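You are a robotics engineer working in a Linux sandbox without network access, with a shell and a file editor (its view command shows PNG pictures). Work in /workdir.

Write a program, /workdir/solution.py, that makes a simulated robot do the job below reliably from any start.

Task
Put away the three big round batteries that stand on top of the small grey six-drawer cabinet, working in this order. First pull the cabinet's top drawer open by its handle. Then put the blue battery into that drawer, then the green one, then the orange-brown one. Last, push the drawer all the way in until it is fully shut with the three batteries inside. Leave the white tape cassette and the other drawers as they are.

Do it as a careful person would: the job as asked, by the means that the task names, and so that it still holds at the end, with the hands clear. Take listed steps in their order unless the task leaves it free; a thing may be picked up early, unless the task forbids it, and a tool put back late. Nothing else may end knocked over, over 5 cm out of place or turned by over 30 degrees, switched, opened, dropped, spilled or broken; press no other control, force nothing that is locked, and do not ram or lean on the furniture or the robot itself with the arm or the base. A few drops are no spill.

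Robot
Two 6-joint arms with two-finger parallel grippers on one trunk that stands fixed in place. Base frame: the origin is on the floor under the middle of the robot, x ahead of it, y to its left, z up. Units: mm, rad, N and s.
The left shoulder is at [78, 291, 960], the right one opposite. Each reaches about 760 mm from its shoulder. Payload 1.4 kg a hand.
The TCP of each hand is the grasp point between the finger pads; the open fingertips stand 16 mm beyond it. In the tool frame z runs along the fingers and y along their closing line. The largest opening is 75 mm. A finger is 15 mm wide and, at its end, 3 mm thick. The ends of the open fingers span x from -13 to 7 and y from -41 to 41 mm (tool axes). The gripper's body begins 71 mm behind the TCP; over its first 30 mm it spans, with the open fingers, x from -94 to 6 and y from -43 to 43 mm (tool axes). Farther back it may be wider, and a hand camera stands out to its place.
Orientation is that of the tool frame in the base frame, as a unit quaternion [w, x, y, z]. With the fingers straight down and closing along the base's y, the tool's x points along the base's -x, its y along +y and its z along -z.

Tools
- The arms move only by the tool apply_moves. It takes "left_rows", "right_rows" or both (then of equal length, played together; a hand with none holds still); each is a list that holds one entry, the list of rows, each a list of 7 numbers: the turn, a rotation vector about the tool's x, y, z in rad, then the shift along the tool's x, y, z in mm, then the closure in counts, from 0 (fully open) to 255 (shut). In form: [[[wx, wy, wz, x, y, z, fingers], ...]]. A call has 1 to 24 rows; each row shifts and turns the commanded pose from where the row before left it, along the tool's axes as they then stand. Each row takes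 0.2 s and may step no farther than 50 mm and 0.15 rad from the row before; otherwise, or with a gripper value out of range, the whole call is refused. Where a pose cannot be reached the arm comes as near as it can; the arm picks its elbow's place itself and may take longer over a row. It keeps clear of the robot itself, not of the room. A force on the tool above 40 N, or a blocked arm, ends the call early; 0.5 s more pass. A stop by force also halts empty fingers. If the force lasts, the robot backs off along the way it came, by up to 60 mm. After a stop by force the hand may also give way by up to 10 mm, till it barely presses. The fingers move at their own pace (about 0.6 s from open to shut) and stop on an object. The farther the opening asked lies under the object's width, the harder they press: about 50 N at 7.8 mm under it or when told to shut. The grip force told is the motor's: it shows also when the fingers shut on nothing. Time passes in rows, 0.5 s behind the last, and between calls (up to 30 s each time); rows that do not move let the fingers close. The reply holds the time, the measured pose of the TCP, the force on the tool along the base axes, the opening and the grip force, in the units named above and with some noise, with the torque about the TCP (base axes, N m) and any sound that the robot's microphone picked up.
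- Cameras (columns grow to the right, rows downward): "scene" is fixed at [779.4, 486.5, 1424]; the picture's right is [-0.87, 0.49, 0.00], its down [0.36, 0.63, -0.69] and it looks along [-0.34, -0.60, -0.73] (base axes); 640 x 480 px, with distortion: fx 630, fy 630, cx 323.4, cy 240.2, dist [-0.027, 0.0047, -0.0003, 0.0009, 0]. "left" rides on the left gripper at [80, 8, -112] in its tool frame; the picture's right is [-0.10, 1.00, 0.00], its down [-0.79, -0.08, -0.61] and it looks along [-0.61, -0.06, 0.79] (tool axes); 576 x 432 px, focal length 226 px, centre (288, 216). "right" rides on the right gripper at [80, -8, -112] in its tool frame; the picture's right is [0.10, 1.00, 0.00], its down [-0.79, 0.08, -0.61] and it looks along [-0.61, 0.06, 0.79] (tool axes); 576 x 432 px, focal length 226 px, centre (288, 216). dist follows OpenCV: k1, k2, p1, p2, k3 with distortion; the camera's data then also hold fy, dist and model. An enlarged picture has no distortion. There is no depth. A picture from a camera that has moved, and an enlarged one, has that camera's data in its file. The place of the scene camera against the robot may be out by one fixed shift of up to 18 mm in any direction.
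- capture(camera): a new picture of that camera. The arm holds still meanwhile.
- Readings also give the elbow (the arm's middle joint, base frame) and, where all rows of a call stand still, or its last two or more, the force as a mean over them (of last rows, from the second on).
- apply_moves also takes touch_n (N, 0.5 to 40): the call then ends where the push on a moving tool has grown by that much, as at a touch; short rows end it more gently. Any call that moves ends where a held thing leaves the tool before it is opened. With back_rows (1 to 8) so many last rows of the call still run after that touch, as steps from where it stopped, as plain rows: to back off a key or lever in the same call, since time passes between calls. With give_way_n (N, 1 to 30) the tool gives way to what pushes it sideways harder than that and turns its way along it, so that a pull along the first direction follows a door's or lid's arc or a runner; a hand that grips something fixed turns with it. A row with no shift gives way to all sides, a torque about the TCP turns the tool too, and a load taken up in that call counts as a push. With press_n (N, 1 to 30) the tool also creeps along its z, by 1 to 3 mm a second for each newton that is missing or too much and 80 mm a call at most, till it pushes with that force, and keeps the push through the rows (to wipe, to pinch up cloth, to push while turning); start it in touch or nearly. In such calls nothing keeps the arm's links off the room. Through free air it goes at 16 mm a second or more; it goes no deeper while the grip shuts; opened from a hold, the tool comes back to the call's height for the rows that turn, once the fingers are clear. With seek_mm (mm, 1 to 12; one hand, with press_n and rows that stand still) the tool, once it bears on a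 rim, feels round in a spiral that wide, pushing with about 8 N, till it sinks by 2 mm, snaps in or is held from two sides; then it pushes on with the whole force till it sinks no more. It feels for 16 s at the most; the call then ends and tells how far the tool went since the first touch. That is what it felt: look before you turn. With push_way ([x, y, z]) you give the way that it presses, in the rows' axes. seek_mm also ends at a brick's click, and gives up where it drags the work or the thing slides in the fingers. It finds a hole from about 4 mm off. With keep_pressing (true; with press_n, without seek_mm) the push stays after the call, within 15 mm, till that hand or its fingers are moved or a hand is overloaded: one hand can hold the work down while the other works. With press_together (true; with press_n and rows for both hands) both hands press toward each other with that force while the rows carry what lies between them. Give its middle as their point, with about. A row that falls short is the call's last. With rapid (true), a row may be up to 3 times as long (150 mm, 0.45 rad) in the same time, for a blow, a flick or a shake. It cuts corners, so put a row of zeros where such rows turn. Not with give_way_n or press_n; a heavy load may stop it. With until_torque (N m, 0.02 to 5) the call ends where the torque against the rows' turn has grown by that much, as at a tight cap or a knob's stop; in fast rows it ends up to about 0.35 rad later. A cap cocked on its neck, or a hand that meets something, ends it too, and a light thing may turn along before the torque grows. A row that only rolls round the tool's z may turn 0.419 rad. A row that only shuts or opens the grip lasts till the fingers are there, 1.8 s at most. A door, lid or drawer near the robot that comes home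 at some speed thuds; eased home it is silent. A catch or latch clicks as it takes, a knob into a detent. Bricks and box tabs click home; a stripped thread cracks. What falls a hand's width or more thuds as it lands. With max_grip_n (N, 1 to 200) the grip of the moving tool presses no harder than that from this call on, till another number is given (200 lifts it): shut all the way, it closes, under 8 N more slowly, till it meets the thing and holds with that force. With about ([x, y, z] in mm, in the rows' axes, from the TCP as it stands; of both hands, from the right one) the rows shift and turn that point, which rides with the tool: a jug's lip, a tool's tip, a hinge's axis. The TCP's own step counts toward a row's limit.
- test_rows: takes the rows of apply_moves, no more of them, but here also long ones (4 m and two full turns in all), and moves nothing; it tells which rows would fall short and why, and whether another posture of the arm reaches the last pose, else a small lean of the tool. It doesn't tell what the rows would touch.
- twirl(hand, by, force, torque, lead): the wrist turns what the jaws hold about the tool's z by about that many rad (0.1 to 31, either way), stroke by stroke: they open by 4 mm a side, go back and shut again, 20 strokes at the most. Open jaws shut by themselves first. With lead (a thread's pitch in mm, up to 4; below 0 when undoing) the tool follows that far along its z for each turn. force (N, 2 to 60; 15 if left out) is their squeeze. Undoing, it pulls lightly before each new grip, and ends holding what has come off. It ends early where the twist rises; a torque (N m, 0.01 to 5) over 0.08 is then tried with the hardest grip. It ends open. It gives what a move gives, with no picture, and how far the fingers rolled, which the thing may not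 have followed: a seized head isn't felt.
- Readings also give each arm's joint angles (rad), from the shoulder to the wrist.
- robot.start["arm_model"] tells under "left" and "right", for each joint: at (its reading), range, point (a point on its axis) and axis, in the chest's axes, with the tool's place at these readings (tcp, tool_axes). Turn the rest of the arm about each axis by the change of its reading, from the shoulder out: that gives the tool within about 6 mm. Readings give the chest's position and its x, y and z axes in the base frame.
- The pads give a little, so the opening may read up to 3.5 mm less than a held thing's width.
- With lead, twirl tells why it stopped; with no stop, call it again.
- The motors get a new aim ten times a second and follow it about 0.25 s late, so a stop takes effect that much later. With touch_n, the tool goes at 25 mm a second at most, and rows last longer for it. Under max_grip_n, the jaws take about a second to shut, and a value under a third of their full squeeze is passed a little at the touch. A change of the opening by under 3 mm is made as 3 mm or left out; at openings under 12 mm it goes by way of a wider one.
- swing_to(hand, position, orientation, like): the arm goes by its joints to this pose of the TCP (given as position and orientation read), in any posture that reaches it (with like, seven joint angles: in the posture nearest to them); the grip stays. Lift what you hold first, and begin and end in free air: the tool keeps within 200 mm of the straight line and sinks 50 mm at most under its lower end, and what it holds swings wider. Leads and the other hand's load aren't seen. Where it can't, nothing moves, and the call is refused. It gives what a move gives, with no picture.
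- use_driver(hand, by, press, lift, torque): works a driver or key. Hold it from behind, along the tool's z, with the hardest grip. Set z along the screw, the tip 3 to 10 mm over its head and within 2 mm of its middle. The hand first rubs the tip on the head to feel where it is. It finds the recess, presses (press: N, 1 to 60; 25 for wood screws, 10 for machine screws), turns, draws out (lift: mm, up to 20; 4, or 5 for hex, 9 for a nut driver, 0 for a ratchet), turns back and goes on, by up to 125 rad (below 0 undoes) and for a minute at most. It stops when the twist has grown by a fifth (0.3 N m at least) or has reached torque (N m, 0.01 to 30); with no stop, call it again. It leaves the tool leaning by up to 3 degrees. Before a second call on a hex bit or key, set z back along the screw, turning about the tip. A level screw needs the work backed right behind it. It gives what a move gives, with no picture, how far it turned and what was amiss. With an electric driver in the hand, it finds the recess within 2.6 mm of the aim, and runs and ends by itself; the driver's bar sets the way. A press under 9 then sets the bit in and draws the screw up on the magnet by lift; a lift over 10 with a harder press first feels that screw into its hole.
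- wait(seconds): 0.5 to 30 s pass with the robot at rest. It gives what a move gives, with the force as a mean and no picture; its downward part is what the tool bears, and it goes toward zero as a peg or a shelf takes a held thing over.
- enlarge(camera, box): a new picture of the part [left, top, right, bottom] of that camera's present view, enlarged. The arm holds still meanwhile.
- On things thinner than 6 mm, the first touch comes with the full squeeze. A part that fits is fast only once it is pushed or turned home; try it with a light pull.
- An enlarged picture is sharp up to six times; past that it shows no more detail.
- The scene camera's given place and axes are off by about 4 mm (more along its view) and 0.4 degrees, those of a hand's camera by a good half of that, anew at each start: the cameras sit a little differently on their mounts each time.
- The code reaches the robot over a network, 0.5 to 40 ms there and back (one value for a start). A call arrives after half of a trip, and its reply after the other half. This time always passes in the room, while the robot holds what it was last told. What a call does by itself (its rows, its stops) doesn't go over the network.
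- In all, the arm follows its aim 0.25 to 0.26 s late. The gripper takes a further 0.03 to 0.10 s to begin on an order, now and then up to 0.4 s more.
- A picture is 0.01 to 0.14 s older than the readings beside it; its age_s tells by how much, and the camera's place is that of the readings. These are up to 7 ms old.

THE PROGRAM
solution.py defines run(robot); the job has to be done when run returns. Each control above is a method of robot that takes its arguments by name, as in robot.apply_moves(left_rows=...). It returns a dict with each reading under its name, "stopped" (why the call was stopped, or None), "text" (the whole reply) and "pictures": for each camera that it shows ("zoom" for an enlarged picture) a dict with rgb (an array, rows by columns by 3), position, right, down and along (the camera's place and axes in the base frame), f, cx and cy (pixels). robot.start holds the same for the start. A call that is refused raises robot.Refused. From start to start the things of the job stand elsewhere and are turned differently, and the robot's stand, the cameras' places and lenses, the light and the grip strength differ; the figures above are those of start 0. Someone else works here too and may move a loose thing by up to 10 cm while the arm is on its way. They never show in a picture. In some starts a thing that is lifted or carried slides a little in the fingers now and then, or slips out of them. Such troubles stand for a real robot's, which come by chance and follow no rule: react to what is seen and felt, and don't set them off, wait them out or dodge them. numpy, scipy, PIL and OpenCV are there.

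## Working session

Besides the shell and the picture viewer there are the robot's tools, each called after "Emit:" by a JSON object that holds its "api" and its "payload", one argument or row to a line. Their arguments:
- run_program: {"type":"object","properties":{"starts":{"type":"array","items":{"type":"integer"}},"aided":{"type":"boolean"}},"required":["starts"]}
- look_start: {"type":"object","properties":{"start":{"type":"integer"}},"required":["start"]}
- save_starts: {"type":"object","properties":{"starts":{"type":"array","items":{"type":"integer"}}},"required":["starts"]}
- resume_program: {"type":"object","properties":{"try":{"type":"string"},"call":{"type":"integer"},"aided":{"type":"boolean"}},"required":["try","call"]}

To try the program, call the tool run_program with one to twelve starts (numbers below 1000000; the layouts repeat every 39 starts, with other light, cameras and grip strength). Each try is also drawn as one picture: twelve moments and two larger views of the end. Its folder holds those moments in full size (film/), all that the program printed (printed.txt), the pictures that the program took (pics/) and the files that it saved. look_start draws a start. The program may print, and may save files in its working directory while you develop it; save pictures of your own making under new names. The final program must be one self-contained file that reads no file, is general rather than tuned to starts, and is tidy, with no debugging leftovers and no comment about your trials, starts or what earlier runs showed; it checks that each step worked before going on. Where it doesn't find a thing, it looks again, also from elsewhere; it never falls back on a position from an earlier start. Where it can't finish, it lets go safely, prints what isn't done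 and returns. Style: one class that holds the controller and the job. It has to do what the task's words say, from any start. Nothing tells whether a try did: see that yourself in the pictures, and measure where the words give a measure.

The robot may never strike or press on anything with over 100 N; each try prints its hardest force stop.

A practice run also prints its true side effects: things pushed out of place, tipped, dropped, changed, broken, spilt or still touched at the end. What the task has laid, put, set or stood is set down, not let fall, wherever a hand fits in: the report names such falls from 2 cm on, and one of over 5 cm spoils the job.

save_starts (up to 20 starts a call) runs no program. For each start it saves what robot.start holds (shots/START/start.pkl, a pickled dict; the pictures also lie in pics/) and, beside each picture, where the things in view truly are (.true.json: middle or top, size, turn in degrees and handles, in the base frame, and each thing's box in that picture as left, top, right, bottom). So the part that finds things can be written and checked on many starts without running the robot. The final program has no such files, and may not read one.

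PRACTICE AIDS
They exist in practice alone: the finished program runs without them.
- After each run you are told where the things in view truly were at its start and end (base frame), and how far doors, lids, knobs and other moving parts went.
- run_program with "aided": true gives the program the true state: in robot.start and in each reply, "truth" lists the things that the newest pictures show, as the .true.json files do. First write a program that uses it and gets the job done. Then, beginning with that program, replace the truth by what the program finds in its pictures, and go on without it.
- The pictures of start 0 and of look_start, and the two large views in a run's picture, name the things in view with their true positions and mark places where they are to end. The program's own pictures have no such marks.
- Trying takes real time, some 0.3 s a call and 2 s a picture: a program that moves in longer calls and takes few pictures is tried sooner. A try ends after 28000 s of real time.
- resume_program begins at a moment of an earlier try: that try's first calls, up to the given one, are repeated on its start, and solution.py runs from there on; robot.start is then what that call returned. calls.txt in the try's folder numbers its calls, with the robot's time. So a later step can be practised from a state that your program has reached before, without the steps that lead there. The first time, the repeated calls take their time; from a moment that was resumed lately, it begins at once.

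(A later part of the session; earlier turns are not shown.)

Emit:
{"api": "run_program", "payload": {
  "starts": [10,11,1,16],
  "aided": true
}}

```text
start 10: the program ran to its end; ended at 382 s after 255 calls; force stops 1, the hardest at 40 N; side effects: none; picture: runs/022_start10/film.png
truly, at the start (base frame, mm): top manuals cabinet drawer middle [698.0, 30.0, 537.0], slid to 0.0 (shut 0.0, open 315.0); d cell middle [705.0, 6.0, 650.0], turned 174.0 degrees; d cell middle [758.0, -67.0, 650.0], turned 51.0 degrees; d cell middle [634.0, 66.0, 650.0], turned -134.0 degrees; dehumidifier power button middle [612.0, -415.0, 920.0], slid to -0.0 (shut 0.0, open 4.0)
truly, at the end (base frame, mm): top manuals cabinet drawer middle [452.0, 30.0, 537.0], slid to 245.8 (shut 0.0, open 315.0); d cell middle [705.0, 6.0, 650.0], turned 174.0 degrees; top manuals cabinet drawer inside top [525.0, 30.0, 516.0], turned -90.0 degrees; d cell middle [758.0, -67.0, 650.0], turned 51.0 degrees; d cell middle [630.0, 68.0, 650.0], turned -133.0 degrees; new label tape cassette middle [808.0, 30.0, 630.0], turned 90.0 degrees; second manuals cabinet drawer middle [698.0, 30.0, 441.0], slid to 0.0 (shut 0.0, open 315.0); dehumidifier power button middle [612.0, -415.0, 920.0], slid to -0.0 (shut 0.0, open 4.0); dehumidifier cord middle [881.0, -250.0, 684.0]; dehumidifier plug middle [956.0, -180.0, 800.0], turned -90.0 degrees; third manuals cabinet drawer middle [698.0, 30.0, 345.0], slid to 0.0 (shut 0.0, open 315.0); fourth manuals cabinet drawer middle [698.0, 30.0, 249.0], slid to 0.0 (shut 0.0, open 315.0)
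truly, parts that move: top manuals cabinet drawer slides from 0 (shut) to 315 (open) mm: 0 at the start, 0 to 245.8 on the way, 245.8 at the end; dehumidifier power button slides from 0 (shut) to 4 (open) mm: -0 at the start, -0 to -0 on the way, -0 at the end; furnace burner door turns from 0 (shut) to 100 (open) degrees: 0 at the start, 0 to 0 on the way, 0 at the end; second manuals cabinet drawer slides from 0 (shut) to 315 (open) mm: 0 at the start, 0 to 0 on the way, 0 at the end; third manuals cabinet drawer slides from 0 (shut) to 315 (open) mm: 0 at the start, 0 to 0 on the way, 0 at the end; fourth manuals cabinet drawer slides from 0 (shut) to 315 (open) mm: 0 at the start, 0 to 0 on the way, 0 at the end; fifth manuals cabinet drawer slides from 0 (shut) to 315 (open) mm: 0 at the start, 0 to 0 on the way, 0 at the end; furnace service switch turns from 0 (shut) to 50 (open) degrees: 50 at the start, 50 to 50 on the way, 50 at the end
The drawer is 246 mm open.
Stopped, because the blue battery could not be put away. Not done: put the blue battery in; put the green battery in; put the orange-brown battery in; shut the drawer.

start 11: the program ran to its end; ended at 496 s after 347 calls; force stops 0; side effects: none; picture: runs/022_start11/film.png
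truly, at the start (base frame, mm): top manuals cabinet drawer middle [648.0, -70.0, 537.0], slid to 0.0 (shut 0.0, open 315.0); d cell middle [666.0, -43.0, 650.0], turned -78.0 degrees; d cell middle [637.0, 41.0, 650.0], turned -146.0 degrees; d cell middle [751.0, -75.0, 650.0], turned -161.0 degrees; dehumidifier power button middle [562.0, -515.0, 920.0], slid to -0.0 (shut 0.0, open 4.0)
truly, at the end (base frame, mm): top manuals cabinet drawer middle [414.0, -70.0, 537.0], slid to 233.5 (shut 0.0, open 315.0); d cell middle [482.0, -24.0, 545.0], turned -54.0 degrees; top manuals cabinet drawer inside top [488.0, -70.0, 516.0], turned -90.0 degrees; d cell middle [401.0, -48.0, 545.0], turned 171.0 degrees; d cell middle [767.0, -80.0, 650.0], turned -105.0 degrees; new label tape cassette middle [876.0, -70.0, 630.0], turned 90.0 degrees; dehumidifier plug middle [906.0, -280.0, 800.0], turned -90.0 degrees; dehumidifier cord middle [831.0, -350.0, 684.0]; second manuals cabinet drawer middle [648.0, -70.0, 441.0], slid to 0.0 (shut 0.0, open 315.0); third manuals cabinet drawer middle [648.0, -70.0, 345.0], slid to 0.0 (shut 0.0, open 315.0); furnace burner door middle [248.0, 543.0, 1160.0], turned to 0.0 degrees (shut 0.0, open 100.0)
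truly, parts that move: top manuals cabinet drawer slides from 0 (shut) to 315 (open) mm: 0 at the start, 0 to 233.9 on the way, 233.5 at the end; dehumidifier power button slides from 0 (shut) to 4 (open) mm: -0 at the start, -0 to -0 on the way, -0 at the end; furnace burner door turns from 0 (shut) to 100 (open) degrees: 0 at the start, 0 to 0 on the way, 0 at the end; second manuals cabinet drawer slides from 0 (shut) to 315 (open) mm: 0 at the start, 0 to 0 on the way, 0 at the end; third manuals cabinet drawer slides from 0 (shut) to 315 (open) mm: 0 at the start, 0 to 0 on the way, 0 at the end; fourth manuals cabinet drawer slides from 0 (shut) to 315 (open) mm: 0 at the start, 0 to 0 on the way, 0 at the end; fifth manuals cabinet drawer slides from 0 (shut) to 315 (open) mm: 0 at the start, 0 to 0 on the way, 0 at the end; furnace service switch turns from 0 (shut) to 50 (open) degrees: 50 at the start, 50 to 50 on the way, 50 at the end
The drawer is 234 mm open.
The blue battery is in the drawer.
The green battery is in the drawer.
Stopped, because the orange-brown battery could not be put away. Not done: put the orange-brown battery in; shut the drawer.

start 1: the program ran to its end; ended at 253 s after 201 calls; force stops 0; side effects: none; picture: runs/022_start1/film.png
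truly, at the start (base frame, mm): top manuals cabinet drawer middle [698.0, -70.0, 537.0], slid to 0.0 (shut 0.0, open 315.0); d cell middle [789.0, -197.0, 650.0], turned 92.0 degrees; d cell middle [621.0, -68.0, 650.0], turned 101.0 degrees; d cell middle [632.0, 19.0, 650.0], turned 133.0 degrees; dehumidifier power button middle [612.0, -515.0, 920.0], slid to -0.0 (shut 0.0, open 4.0)
truly, at the end (base frame, mm): top manuals cabinet drawer middle [698.0, -70.0, 537.0], slid to 0.0 (shut 0.0, open 315.0); d cell middle [781.0, -108.0, 545.0], turned 65.0 degrees; d cell middle [707.0, -82.0, 545.0], turned 69.0 degrees; dehumidifier power button middle [612.0, -515.0, 920.0], slid to -0.0 (shut 0.0, open 4.0); furnace service switch middle [475.0, 498.0, 780.0], turned to 50.0 degrees (shut 0.0, open 50.0); furnace burner door middle [298.0, 543.0, 1160.0], turned to 0.0 degrees (shut 0.0, open 100.0)
truly, parts that move: top manuals cabinet drawer slides from 0 (shut) to 315 (open) mm: 0 at the start, 0 to 244.1 on the way, 0 at the end; dehumidifier power button slides from 0 (shut) to 4 (open) mm: -0 at the start, -0 to -0 on the way, -0 at the end; furnace burner door turns from 0 (shut) to 100 (open) degrees: 0 at the start, 0 to 0 on the way, 0 at the end; second manuals cabinet drawer slides from 0 (shut) to 315 (open) mm: 0 at the start, 0 to 0 on the way, 0 at the end; third manuals cabinet drawer slides from 0 (shut) to 315 (open) mm: 0 at the start, 0 to 0 on the way, 0 at the end; fourth manuals cabinet drawer slides from 0 (shut) to 315 (open) mm: 0 at the start, 0 to 0 on the way, 0 at the end; fifth manuals cabinet drawer slides from 0 (shut) to 315 (open) mm: 0 at the start, 0 to 0 on the way, 0 at the end; furnace service switch turns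 from 0 (shut) to 50 (open) degrees: 50 at the start, 50 to 50 on the way, 50 at the end
The drawer is 244 mm open.
The blue battery is in the drawer.
The green battery is in the drawer.
The orange-brown battery is in the drawer.
The drawer is shut.

start 16: the program ran to its end; ended at 397 s after 310 calls; force stops 0; side effects: none; picture: runs/022_start16/film.png
truly, at the start (base frame, mm): top manuals cabinet drawer middle [648.0, -170.0, 537.0], slid to 0.0 (shut 0.0, open 315.0); d cell middle [716.0, -147.0, 650.0], turned 177.0 degrees; d cell middle [783.0, -166.0, 650.0], turned 167.0 degrees; d cell middle [770.0, -97.0, 650.0], turned 155.0 degrees; furnace service switch middle [425.0, 398.0, 780.0], turned to 50.0 degrees (shut 0.0, open 50.0)
truly, at the end (base frame, mm): top manuals cabinet drawer middle [648.0, -170.0, 537.0], slid to 0.0 (shut 0.0, open 315.0); d cell middle [622.0, -124.0, 545.0], turned 171.0 degrees; dehumidifier power button middle [562.0, -615.0, 920.0], slid to -0.0 (shut 0.0, open 4.0); furnace service switch middle [425.0, 398.0, 780.0], turned to 50.0 degrees (shut 0.0, open 50.0); furnace burner door middle [248.0, 443.0, 1160.0], turned to 0.0 degrees (shut 0.0, open 100.0)
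truly, parts that move: top manuals cabinet drawer slides from 0 (shut) to 315 (open) mm: 0 at the start, 0 to 217 on the way, 0 at the end; furnace service switch turns from 0 (shut) to 50 (open) degrees: 50 at the start, 50 to 50 on the way, 50 at the end; furnace burner door turns from 0 (shut) to 100 (open) degrees: 0 at the start, 0 to 0 on the way, 0 at the end; second manuals cabinet drawer slides from 0 (shut) to 315 (open) mm: 0 at the start, 0 to 0 on the way, 0 at the end; third manuals cabinet drawer slides from 0 (shut) to 315 (open) mm: 0 at the start, 0 to 0 on the way, 0 at the end; fourth manuals cabinet drawer slides from 0 (shut) to 315 (open) mm: 0 at the start, 0 to 0 on the way, 0 at the end; fifth manuals cabinet drawer slides from 0 (shut) to 315 (open) mm: 0 at the start, 0 to 0 on the way, 0 at the end; dehumidifier power button slides from 0 (shut) to 4 (open) mm: -0 at the start, -0 to -0 on the way, -0 at the end
The drawer is 217 mm open.
The blue battery is in the drawer.
The green battery is in the drawer.
The orange-brown battery is in the drawer.
The drawer is shut.
```

```bash
cd /workdir; python3 chk.py 022 | cut -c1-700; grep -h "> find_cab" runs/022*/trace.txt
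```

```text
022_start1 | OK | ['r70b1S:30.7', 'r32:30.4', 'r38:32.1', 'l44:30.9'] | weak1 F16 | 56:shift<lower_by_sig row 2: the arm is stretched; short by 3.0 mm and 0.0 rad)
022_start10 | ?? 245.8 [(125, -24, 650, 0), (178, -97, 650, 0), (50, 38, 650, 0)] | [] | weak0 F22 | 53:shift<lower_by_sig stops so far: 1, the hardest at 40 N stopped in row 3 (left hand): the | 55:shift<lower_by_sig stops so far: 1, the hardest at 40 N | 55:close_look False | 57:shift<pick_stretch stops so far: 1, the hardest at 40 N | 58:shift<pick_stretch stops so far: 1, the hardest at 40 N | 59:shift<park<survey< stops so far: 1, the hardest at 40 N | 61:move<travel<park<s stops so far: 1, the hardest at 40 N | 66:move<travel<hover< stops so far: 1, the hardest at 40 N | 67:move<hover<pick<st stops so far: 1, the hardest at 40 N | 71:move<pick_stretche stops so far: 1, the hardest at 4
022_start11 | ?? 233.5 [(-48, 46, 545, 0), (-129, 22, 545, 0), (237, -10, 650, 0)] | ['r54:32.2', 'l44:30.4', 'r70b15S:0.0'] | weak0 F22 | 125:shift<lower_by_sig row 2: the arm is stretched; short by 4.0 mm and 0.0 rad) | 127:close_look False | 131:shift<pick_stretch row 1: the arm is stretched; short by 4.0 mm and 0.0 rad) | 150:shift<lower_by_sig row 1: the arm is stretched; short by 4.0 mm and 0.0 rad) | 156:close_look False | 177:close_look False | 181:shift<pick_stretch row 1: the arm is stretched; short by 5.0 mm and 0.0 rad) | 200:close_look False | 229:close_look False | 250:o moved (221, -5, 650)->(237, -10, 650) | 274:close_look False | 294:close_look False
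022_start16 | OK | ['r54:30.7', 'r70b3S:30.7', 'r18:30.2', 'r70b-0S:31.4', 'r70b2S:32.6', 'r18:32.3'] | weak1 F18 | 110:close_look False | 213:shift<pick_stretch stopped in row 2 (right hand): the held thing left the tool; the comma | 213:o tilt (243, 76, 653, 15) | 214:o tilt (238, 73, 650, 0) | 215:still_held False | 234:o moved (238, 73, 650)->(240, 76, 661) | 235:shift<pick_stretch row 3: the arm is stretched; short by 6.0 mm and 0.0 rad)
  > find_cabinet [580.9 -69.4] 0.1 err [0.9 0.6] 3.8s
  > find_cabinet [580.   28.2] 0.1 err [-0.  -1.8] 3.8s
  > find_cabinet [531.  -75.6] 0.0 err [ 1.  -5.6] 3.9s
  > find_cabinet [ 529.  -175.2] -0.2 err [-1.  -5.2] 3.7s
```

```bash
cd /workdir; ls; ls src ckpt; wc -l src/*
```

```text
__pycache__
build.sh
chk.py
ckpt
dbg.py
devwrap.py
e1.py
e2.py
ed.py
g1.py
g2.py
kin.py
lib0.py
lib1.py
m1.py
m2.py
m3.py
m4.py
m5.py
m6.py
m7.py
mont.py
pics
runs
shots
solution.py
src
start0
summ.py
t1.py
t2.py
t3.py
t4.py
t5.py
t6.py
tr.sh
v
x1.py
ckpt:
01
02

src:
a_base.py
b_view.py
c_cab.py
d_cells.py
e_arm.py
f_ctl.py
g_plan.py
h_job.py
  106 src/a_base.py
   50 src/b_view.py
  198 src/c_cab.py
  152 src/d_cells.py
   91 src/e_arm.py
  270 src/f_ctl.py
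  199 src/g_plan.py
  352 src/h_job.py
 1418 total
```

```bash
cd /workdir; cat src/a_base.py src/b_view.py src/c_cab.py
```

```text
"""Put three batteries away in the top drawer of the small grey cabinet."""
import itertools
import re

import cv2
import numpy as np
from scipy.ndimage import gaussian_filter1d
from scipy.optimize import least_squares
from scipy.spatial.transform import Rotation

X, Y, Z = np.eye(3)
HANDS = ("left", "right")

# The cabinet's frame (mm): origin on the floor under the middle of its front, x into it, z up.
HALF_WIDTH, DEPTH, TOP = 140.0, 400.0, 620.0
SEAM_Y = 118.0
DRAWER_TOP, DRAWER_PITCH = 600.0, 96.0
PANEL = 15.0
INNER_Y, WALL_TOP, FLOOR = 100.0, 574.0, 516.0
HANDLE_OUT, HANDLE_Z, BAR = 40.0, 552.0, 13.0

# The batteries, in the order of the task, with the shares of red, green and blue in their bands.
COLOURS = {"blue": (0.19, 0.29, 0.52), "green": (0.25, 0.48, 0.27), "orange-brown": (0.55, 0.28, 0.17)}
CELL_RADIUS, CELL_LENGTH = 16.5, 60.0
BAND_HALF, BAND_MIDDLE = 19.0, 36.7
CASSETTE_LABEL, CASSETTE_RADIUS, CASSETTE_HEIGHT = (0.46, 0.43, 0.11), 52.0, 20.0

# The arms (mm): links, the TCP from the wrist's centre, the hand camera's housing.
SHOULDER_OUT, UPPER_ARM, FOREARM, WRIST_LINK, FOREARM_BEND = 20.0, 264.0, 252.24, 74.0, 0.2402
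FULL_STRETCH = UPPER_ARM + FOREARM
TCP_FROM_WRIST = np.array([44.0, 0.0, 166.4])
CAMERA_HOUSING = np.array([87.0, 0.0, -121.0])
FULL_OPENING, FINGER_END = 75.0, 16.0
FRICTION_LAG = np.array([0.003, 0.011, 0.006, 0.006, 0.007, 0.006])


# ------------------------------------------------------------------ poses

def turn(rotvec):
    rotvec = np.asarray(rotvec, float)
    return Rotation.from_rotvec(rotvec.reshape(-1, 3)).as_matrix().reshape(rotvec.shape + (3,))


def turn_about(axis, angle):
    return turn(np.asarray(angle, float)[..., None] * axis)


def rotvec_of(matrix):
    return Rotation.from_matrix(matrix).as_rotvec()


def unit(v):
    return v / np.maximum(np.linalg.norm(v, axis=-1, keepdims=True), 1e-9)


def grid(*values):
    """All combinations of the values, one to a row."""
    return np.array(list(itertools.product(*values)), float)


def pose(position, axes):
    position, axes = np.asarray(position, float), np.asarray(axes, float)
    out = np.zeros(np.broadcast_shapes(position.shape[:-1], axes.shape[:-2]) + (4, 4))
    out[..., :3, :3], out[..., :3, 3], out[..., 3, 3] = axes, position, 1
    return out


def inverse(frame):
    return pose(-frame[:3, :3].T @ frame[:3, 3], frame[:3, :3].T)


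def carry(frame, points):
    """Points given in `frame`, in the frame that `frame` is given in."""
    return np.asarray(points, float) @ frame[:3, :3].T + frame[:3, 3]


def nudged(frame, shift, rotvec=(0, 0, 0)):
    """`frame` shifted, and turned about its own origin, along the outer axes."""
    return pose(frame[..., :3, 3] + shift, turn(rotvec) @ frame[..., :3, :3])


def difference(frame, other):
    """The shift and the turn that take `other` to `frame`."""
    return np.r_[frame[:3, 3] - other[:3, 3], rotvec_of(frame[:3, :3] @ other[:3, :3].T)]


def halfway(frame, other):
    return nudged(frame, *np.split(difference(other, frame) / 2, 2))


def aim(heading, tilt):
    """Tool axes with the fingers raised from straight down toward a heading, closing level."""
    return turn_about(Z, heading) @ turn_about(Y, np.pi - np.asarray(tilt))


def along_path(corners, step, angle=0.12):
    """Poses at even steps along straight legs, without the first corner."""
    poses = []
    for a, b in zip(corners, corners[1:]):
        change = difference(b, a)
        count = int(np.ceil(max(np.linalg.norm(change[:3]) / step, np.linalg.norm(change[3:]) / angle, 1)))
        part = np.arange(1, count + 1)[:, None] / count
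        poses.append(nudged(a, part * change[:3], part * change[3:]))
    return np.concatenate(poses)


# ------------------------------------------------------------------ pictures

def make_view(picture, name="scene"):
    """A picture freed of distortion, with its pinhole camera."""
    rgb, f = np.asarray(picture["rgb"], np.uint8), float(picture["f"])
    centre = np.array([picture["cx"], picture["cy"]]) - 0.5
    if picture.get("dist") is not None and np.any(picture["dist"]):
        ideal = np.array([[f, 0, centre[0]], [0, f, centre[1]], [0, 0, 1]])
        real = ideal.copy()
        real[1, 1] = picture.get("fy", f)
        rgb = cv2.undistort(rgb, real, np.asarray(picture["dist"], float), None, ideal)
    axes = np.array([picture["right"], picture["down"], picture["along"]], float).T
    log = np.log(rgb.astype(np.float32) + 12)
    return {"name": name, "rgb": rgb, "f": f, "centre": centre,
            "camera": pose(picture["position"], Rotation.from_matrix(axes).as_matrix()),
            "tone": np.dstack([log.mean(axis=2), log[..., 0] - log[..., 2]]),
            "free": np.ones(rgb.shape[:2], bool)}


def project(view, camera, points):
    """Pixels of points; NaN for those behind the camera."""
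    local = (np.asarray(points, float) - camera[:3, 3]) @ camera[:3, :3]
    return pixels_of(view, local)


def pixels_of(view, local):
    depth = np.where(local[..., 2:] > 15, local[..., 2:], np.nan)
    return view["centre"] + view["f"] * local[..., :2] / depth


def ray(view, camera, pixel):
    flat = (np.asarray(pixel, float) - view["centre"]) / view["f"]
    return unit(np.concatenate([flat, np.ones_like(flat[..., :1])], -1) @ camera[:3, :3].T)


def in_sight(view, pixels, margin=3):
    """Which pixels lie in the free part of the picture, and their rows and columns."""
    height, width = view["free"].shape
    col, row = np.moveaxis(np.nan_to_num(pixels, nan=-1e3), -1, 0)
    inside = (col > margin) & (col < width - 1 - margin) & (row > margin) & (row < height - 1 - margin)
    col, row = (np.where(inside, v + 0.5, 0).astype(int) for v in (col, row))
    return inside & view["free"][row, col], row, col


def sample(image, pixels):
    flat = np.nan_to_num(pixels).astype(np.float32).reshape(len(pixels), -1, 2)
    values = cv2.remap(image, flat, None, cv2.INTER_LINEAR, borderMode=cv2.BORDER_REPLICATE)
    return values.reshape(pixels.shape[:-1] + image.shape[2:])


# ------------------------------------------------------------------ seeing the cabinet

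def cabinet_boxes(slide):
    """The cabinet and its top drawer, drawn out by `slide`, as boxes (low corner, high corner)."""
    boxes = [((0, -HALF_WIDTH, 0), (DEPTH, HALF_WIDTH, TOP))]
    if slide > PANEL:
        bottom, wall = DRAWER_TOP - DRAWER_PITCH + 1, INNER_Y + 2.5
        boxes += [((-slide, 1 - SEAM_Y, bottom), (PANEL - slide, SEAM_Y - 1, DRAWER_TOP - 1.5)),
                  ((PANEL - slide, -wall, bottom + 5), (0, wall, FLOOR)),
                  ((PANEL - slide, -wall, FLOOR), (0, -INNER_Y, WALL_TOP)),
                  ((PANEL - slide, INNER_Y, FLOOR), (0, wall, WALL_TOP))]
    return np.array(boxes, float)


def cabinet_edges(slide):
    """The straight edges that don't move with the drawer, as (end, end, is a dark seam)."""
    drawn_out = slide > PANEL
    edges = [((x, -HALF_WIDTH, TOP), (x, HALF_WIDTH, TOP), False) for x in (0, DEPTH)]
    for side in (-1, 1):
        outer, seam, wall = side * HALF_WIDTH, side * SEAM_Y, side * (INNER_Y + 2.5)
        edges += [((0, outer, TOP), (DEPTH, outer, TOP), False), ((0, seam, TOP), (DEPTH, seam, TOP), True),
                  ((0, outer, 20), (0, outer, TOP), False), ((DEPTH, outer, 200), (DEPTH, outer, TOP), False),
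                  ((0, seam, 20), (0, seam, DRAWER_TOP - drawn_out * DRAWER_PITCH), True)]
        if drawn_out:
            edges.append(((PANEL - slide, wall, WALL_TOP), (0, wall, WALL_TOP), False))
    for row in range(2 * drawn_out, 6):
        z = DRAWER_TOP - row * DRAWER_PITCH
        edges.append(((0, -SEAM_Y, z), (0, SEAM_Y, z), True))
    return edges


def hidden(eye, points, slide):
    """Which points the cabinet or its drawer hide from the eye; none if `slide` is None."""
    if slide is None:
        return np.zeros(len(points), bool)
    boxes = cabinet_boxes(slide)[:, :, None]
    way = np.where(np.abs(points - eye) < 1e-6, 1e-6, points - eye)
    a, b = (boxes[:, 0] + 0.6 - eye) / way, (boxes[:, 1] - 0.6 - eye) / way
    enter, leave = np.minimum(a, b).max(-1), np.maximum(a, b).min(-1)
    return ((enter < leave) & (enter < 1) & (leave > 0)).any(0)


def edge_pieces(eye, slide, length=20.0):
    """Short pieces of the edges that the eye can see: middles, half vectors, seam flags."""
    middles, halves, seams = [], [], []
    for a, b, seam in cabinet_edges(slide):
        a, b = np.array(a, float), np.array(b, float)
        count = max(1, round(np.linalg.norm(b - a) / length))
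        middles += [a + (b - a) * (i + 0.5) / count for i in range(count)]
        halves += [(b - a) / (2 * count)] * count
        seams += [seam] * count
    seen = ~hidden(eye, np.array(middles), slide)
    return np.array(middles)[seen], np.array(halves)[seen], np.array(seams)[seen]


def line_maps(view, reach, bins=24):
    """For each direction, how near every pixel is to a straight line that runs that way."""
    grey = cv2.GaussianBlur(view["tone"][..., 0], (0, 0), 0.7)
    grey = np.clip((grey - 3.3) * 110, 0, 255).astype(np.uint8)
    found = cv2.createLineSegmentDetector(cv2.LSD_REFINE_STD, 0.8, 0.6, 0.6).detect(grey)[0]
    blank = np.full((bins,) + grey.shape, 255, np.uint8)
    for x0, y0, x1, y1 in ([] if found is None else found[:, 0]):
        if np.hypot(x1 - x0, y1 - y0) > 14:
            way = np.arctan2(y1 - y0, x1 - x0) / np.pi * bins
            for k in (int(np.floor(way)), int(np.floor(way)) + 1):
                cv2.line(blank[k % bins], (round(x0), round(y0)), (round(x1), round(y1)), 0)
    near = [1 - np.minimum(cv2.distanceTransform(b, cv2.DIST_L2, 3) / reach, 1) ** 2 for b in blank]
    return np.array([n - cv2.blur(n, (61, 61)) for n in near])


def best_cameras(view, axes, eyes, pieces, cost, keep, reach=7.0):
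    """Of many camera poses, a few different ones that lay the pieces on lines in the picture."""
    if "lines" not in view:
        view["lines"] = line_maps(view, reach)
    maps = view["lines"]
    middles, halves = pieces[0].astype(np.float32), pieces[1].astype(np.float32)
    scores = []
    for first in range(0, len(eyes), 2000):
        a, e = (v[first:first + 2000].astype(np.float32) for v in (axes, eyes))
        local = (middles - e[:, None]) @ a
        at = pixels_of(view, local)
        way = np.nan_to_num(pixels_of(view, local + halves @ a) - at)
        ok, row, col = in_sight(view, at)
        k = np.round(np.arctan2(way[..., 1], way[..., 0]) / np.pi * len(maps)).astype(int) % len(maps)
        weight = np.minimum(np.linalg.norm(way, axis=-1) / 6, 1.5)
        scores.append((maps[k, row, col] * ok * weight).sum(1))
    chosen, layouts = [], []
    for i in np.argsort(cost - np.concatenate(scores))[:300]:
        camera = pose(eyes[i], axes[i])
        layout = project(view, camera, middles)
        if all(np.nanmedian(np.linalg.norm(layout - other, axis=1)) > 1.5 * reach for other in layouts):
            chosen.append(camera)
            layouts.append(layout)
            if len(chosen) == keep:
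                break
    return chosen


def match_pieces(view, camera, pieces, span):
    """Find each piece within `span` pixels of where it is expected.

    Returns the pieces' indices, the pixels found, the normals and the weights."""
    middles, halves, seams = pieces
    a, b = project(view, camera, middles - halves), project(view, camera, middles + halves)
    index = np.flatnonzero(in_sight(view, a)[0] & in_sight(view, b)[0])
    if not len(index):
        return index, np.zeros((0, 2)), np.zeros((0, 2)), np.zeros(0)
    a, b = a[index], b[index]
    normals = unit(b - a)[:, ::-1] * [1, -1]
    offsets = np.arange(-span - 4, span + 4.1, 0.5)
    along = a[:, None] + np.linspace(0.05, 0.95, 10)[:, None] * (b - a)[:, None]
    strips = along[:, None] + offsets[:, None, None] * normals[:, None, None]
    profile = sample(view["tone"], strips).mean(axis=2)
    profile -= profile.mean(axis=1, keepdims=True)
    step = 2 * np.linalg.norm(gaussian_filter1d(profile, 1.8, axis=1, order=1), axis=2)
    valley = 6 * gaussian_filter1d(profile[..., 0], 2.0, axis=1, order=2)
    strength = np.where(seams[index, None], np.maximum(valley, 0), step)
    peak = (strength > np.roll(strength, 1, 1)) & (strength >= np.roll(strength, -1, 1))
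    merit = peak * (np.abs(offsets) <= span) * np.sqrt(strength) * np.exp(-0.7 * (offsets / span) ** 2)
    k = np.clip(merit.argmax(axis=1), 1, len(offsets) - 2)
    before, here, after = (strength[np.arange(len(k)), k + i] for i in (-1, 0, 1))
    offset = offsets[k] + 0.25 * (before - after) / np.minimum(before - 2 * here + after, -1e-9)
    offset = np.clip(offset, -span, span)
    weights = (merit.max(axis=1) > 0) * here ** 2 / (here ** 2 + 0.008 ** 2)
    weights *= np.minimum(np.linalg.norm(b - a, axis=1) / 12, 1.5)
    return index, project(view, camera, middles[index]) + offset[:, None] * normals, normals, weights


def refine_camera(view, camera, pieces, expected, information):
    """Fit the camera's pose to the edges, given how well it is known already.

    Returns the pose, the support in the picture, the share of edges met, and the information."""
    total, support, share = information, 0.0, 0.0
    for span in (9, 7, 5, 3, 2):
        index, found, normals, weights = match_pieces(view, camera, pieces, span)
        if len(index) < 4:
            break
        points = pieces[0][index]
        for _ in range(4):
            arm = points - camera[:3, 3]
            local = arm @ camera[:3, :3]
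            misfit = np.nan_to_num(((pixels_of(view, local) - found) * normals).sum(1), nan=99)
            slope = np.c_[normals, -(normals * local[:, :2]).sum(1) / local[:, 2]]
            slope = (slope * view["f"] / local[:, 2:]) @ camera[:3, :3].T
            jacobian = -np.c_[slope, np.cross(arm, slope)]
            trust = weights / (1 + (misfit / (0.45 * span)) ** 2) ** 2
            total = jacobian.T * trust @ jacobian + information
            change = np.linalg.solve(total, -jacobian.T @ (trust * misfit)
                                     - information @ difference(camera, expected))
            camera = nudged(camera, change[:3], change[3:])
        support = trust.sum()
        share = np.mean((np.abs(misfit) < 1) & (weights > 0.1))
    away = difference(camera, expected)
    return camera, support - 0.3 * away @ information @ away, share, total


def track_camera(view, expected, slide, covariance):
    """The camera's pose in the cabinet's frame, searched for around the expected one."""
    pieces = edge_pieces(expected[:3, 3], slide)
    sigma = np.sqrt(np.diag(covariance))
    limit = 3 * np.hypot(sigma[3:].max(), sigma[:3].max() / 500)
    pan, roll = (np.linspace(-limit, limit, 2 * int(limit / s + 0.5) + 1) for s in (6 / view["f"], 0.025))
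    turns = grid(pan, pan, roll)
    turns = turns[np.linalg.norm(turns, axis=1) <= 1.2 * limit]
    starts = best_cameras(view, expected[:3, :3] @ turn(turns), np.tile(expected[:3, 3], (len(turns), 1)),
                          pieces, 3 * (turns ** 2).sum(1) / limit ** 2, keep=8)
    information = np.linalg.inv(covariance)
    return max((refine_camera(view, start, pieces, expected, information) for start in [expected] + starts),
               key=lambda fit: fit[1])


def cabinet_guesses(view, near, turn_sigma):
    """Camera poses from which the picture could show a shut cabinet that faces the robot
    with its top under `near` (base frame), best first."""
    camera, fits = view["camera"], []
    spots = grid(np.arange(0, DEPTH, 12), np.arange(-HALF_WIDTH, HALF_WIDTH, 12), [0])
    information = np.diag(np.array([40, 40, 12, turn_sigma, turn_sigma, 0.1]) ** -2.0)
    for sector in np.arctan2(near[1], near[0]) + np.radians([-50, -25, 0, 25, 50]):
        frames = turn_about(Z, sector + np.radians(np.arange(-11.25, 12, 2.5)))
        axes = np.repeat([f.T @ camera[:3, :3] for f in frames], len(spots), axis=0)
        eyes = np.concatenate([(camera[:3, 3] - [near[0], near[1], 0]) @ f + spots for f in frames])
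        for start in best_cameras(view, axes, eyes, edge_pieces(eyes.mean(0), 0, length=40), 0, keep=3):
            fits.append(refine_camera(view, start, edge_pieces(start[:3, 3], 0), start, information))
    return [fit[0] for fit in sorted(fits, key=lambda fit: -fit[1])]


def step_across(view, camera, x):
    """How much darker the picture gets across a line along the top of the drawer's front at `x`, toward the back."""
    line = grid([x], np.arange(-95, 96, 5), [DRAWER_TOP - 1.5])
    pixels = project(view, camera, line)
    along = unit(project(view, camera, line + Y) - pixels)
    across = project(view, camera, line + X) - pixels
    across = 1.5 * unit(across - along * (across * along).sum(1, keepdims=True))
    steps = (sample(view["tone"], pixels - across) - sample(view["tone"], pixels + across))[:, 0]
    seen = in_sight(view, pixels)[0] & ~hidden(camera[:3, 3], line, 0)
    return float(np.median(steps[seen])) if seen.sum() > 12 else 0.0
```

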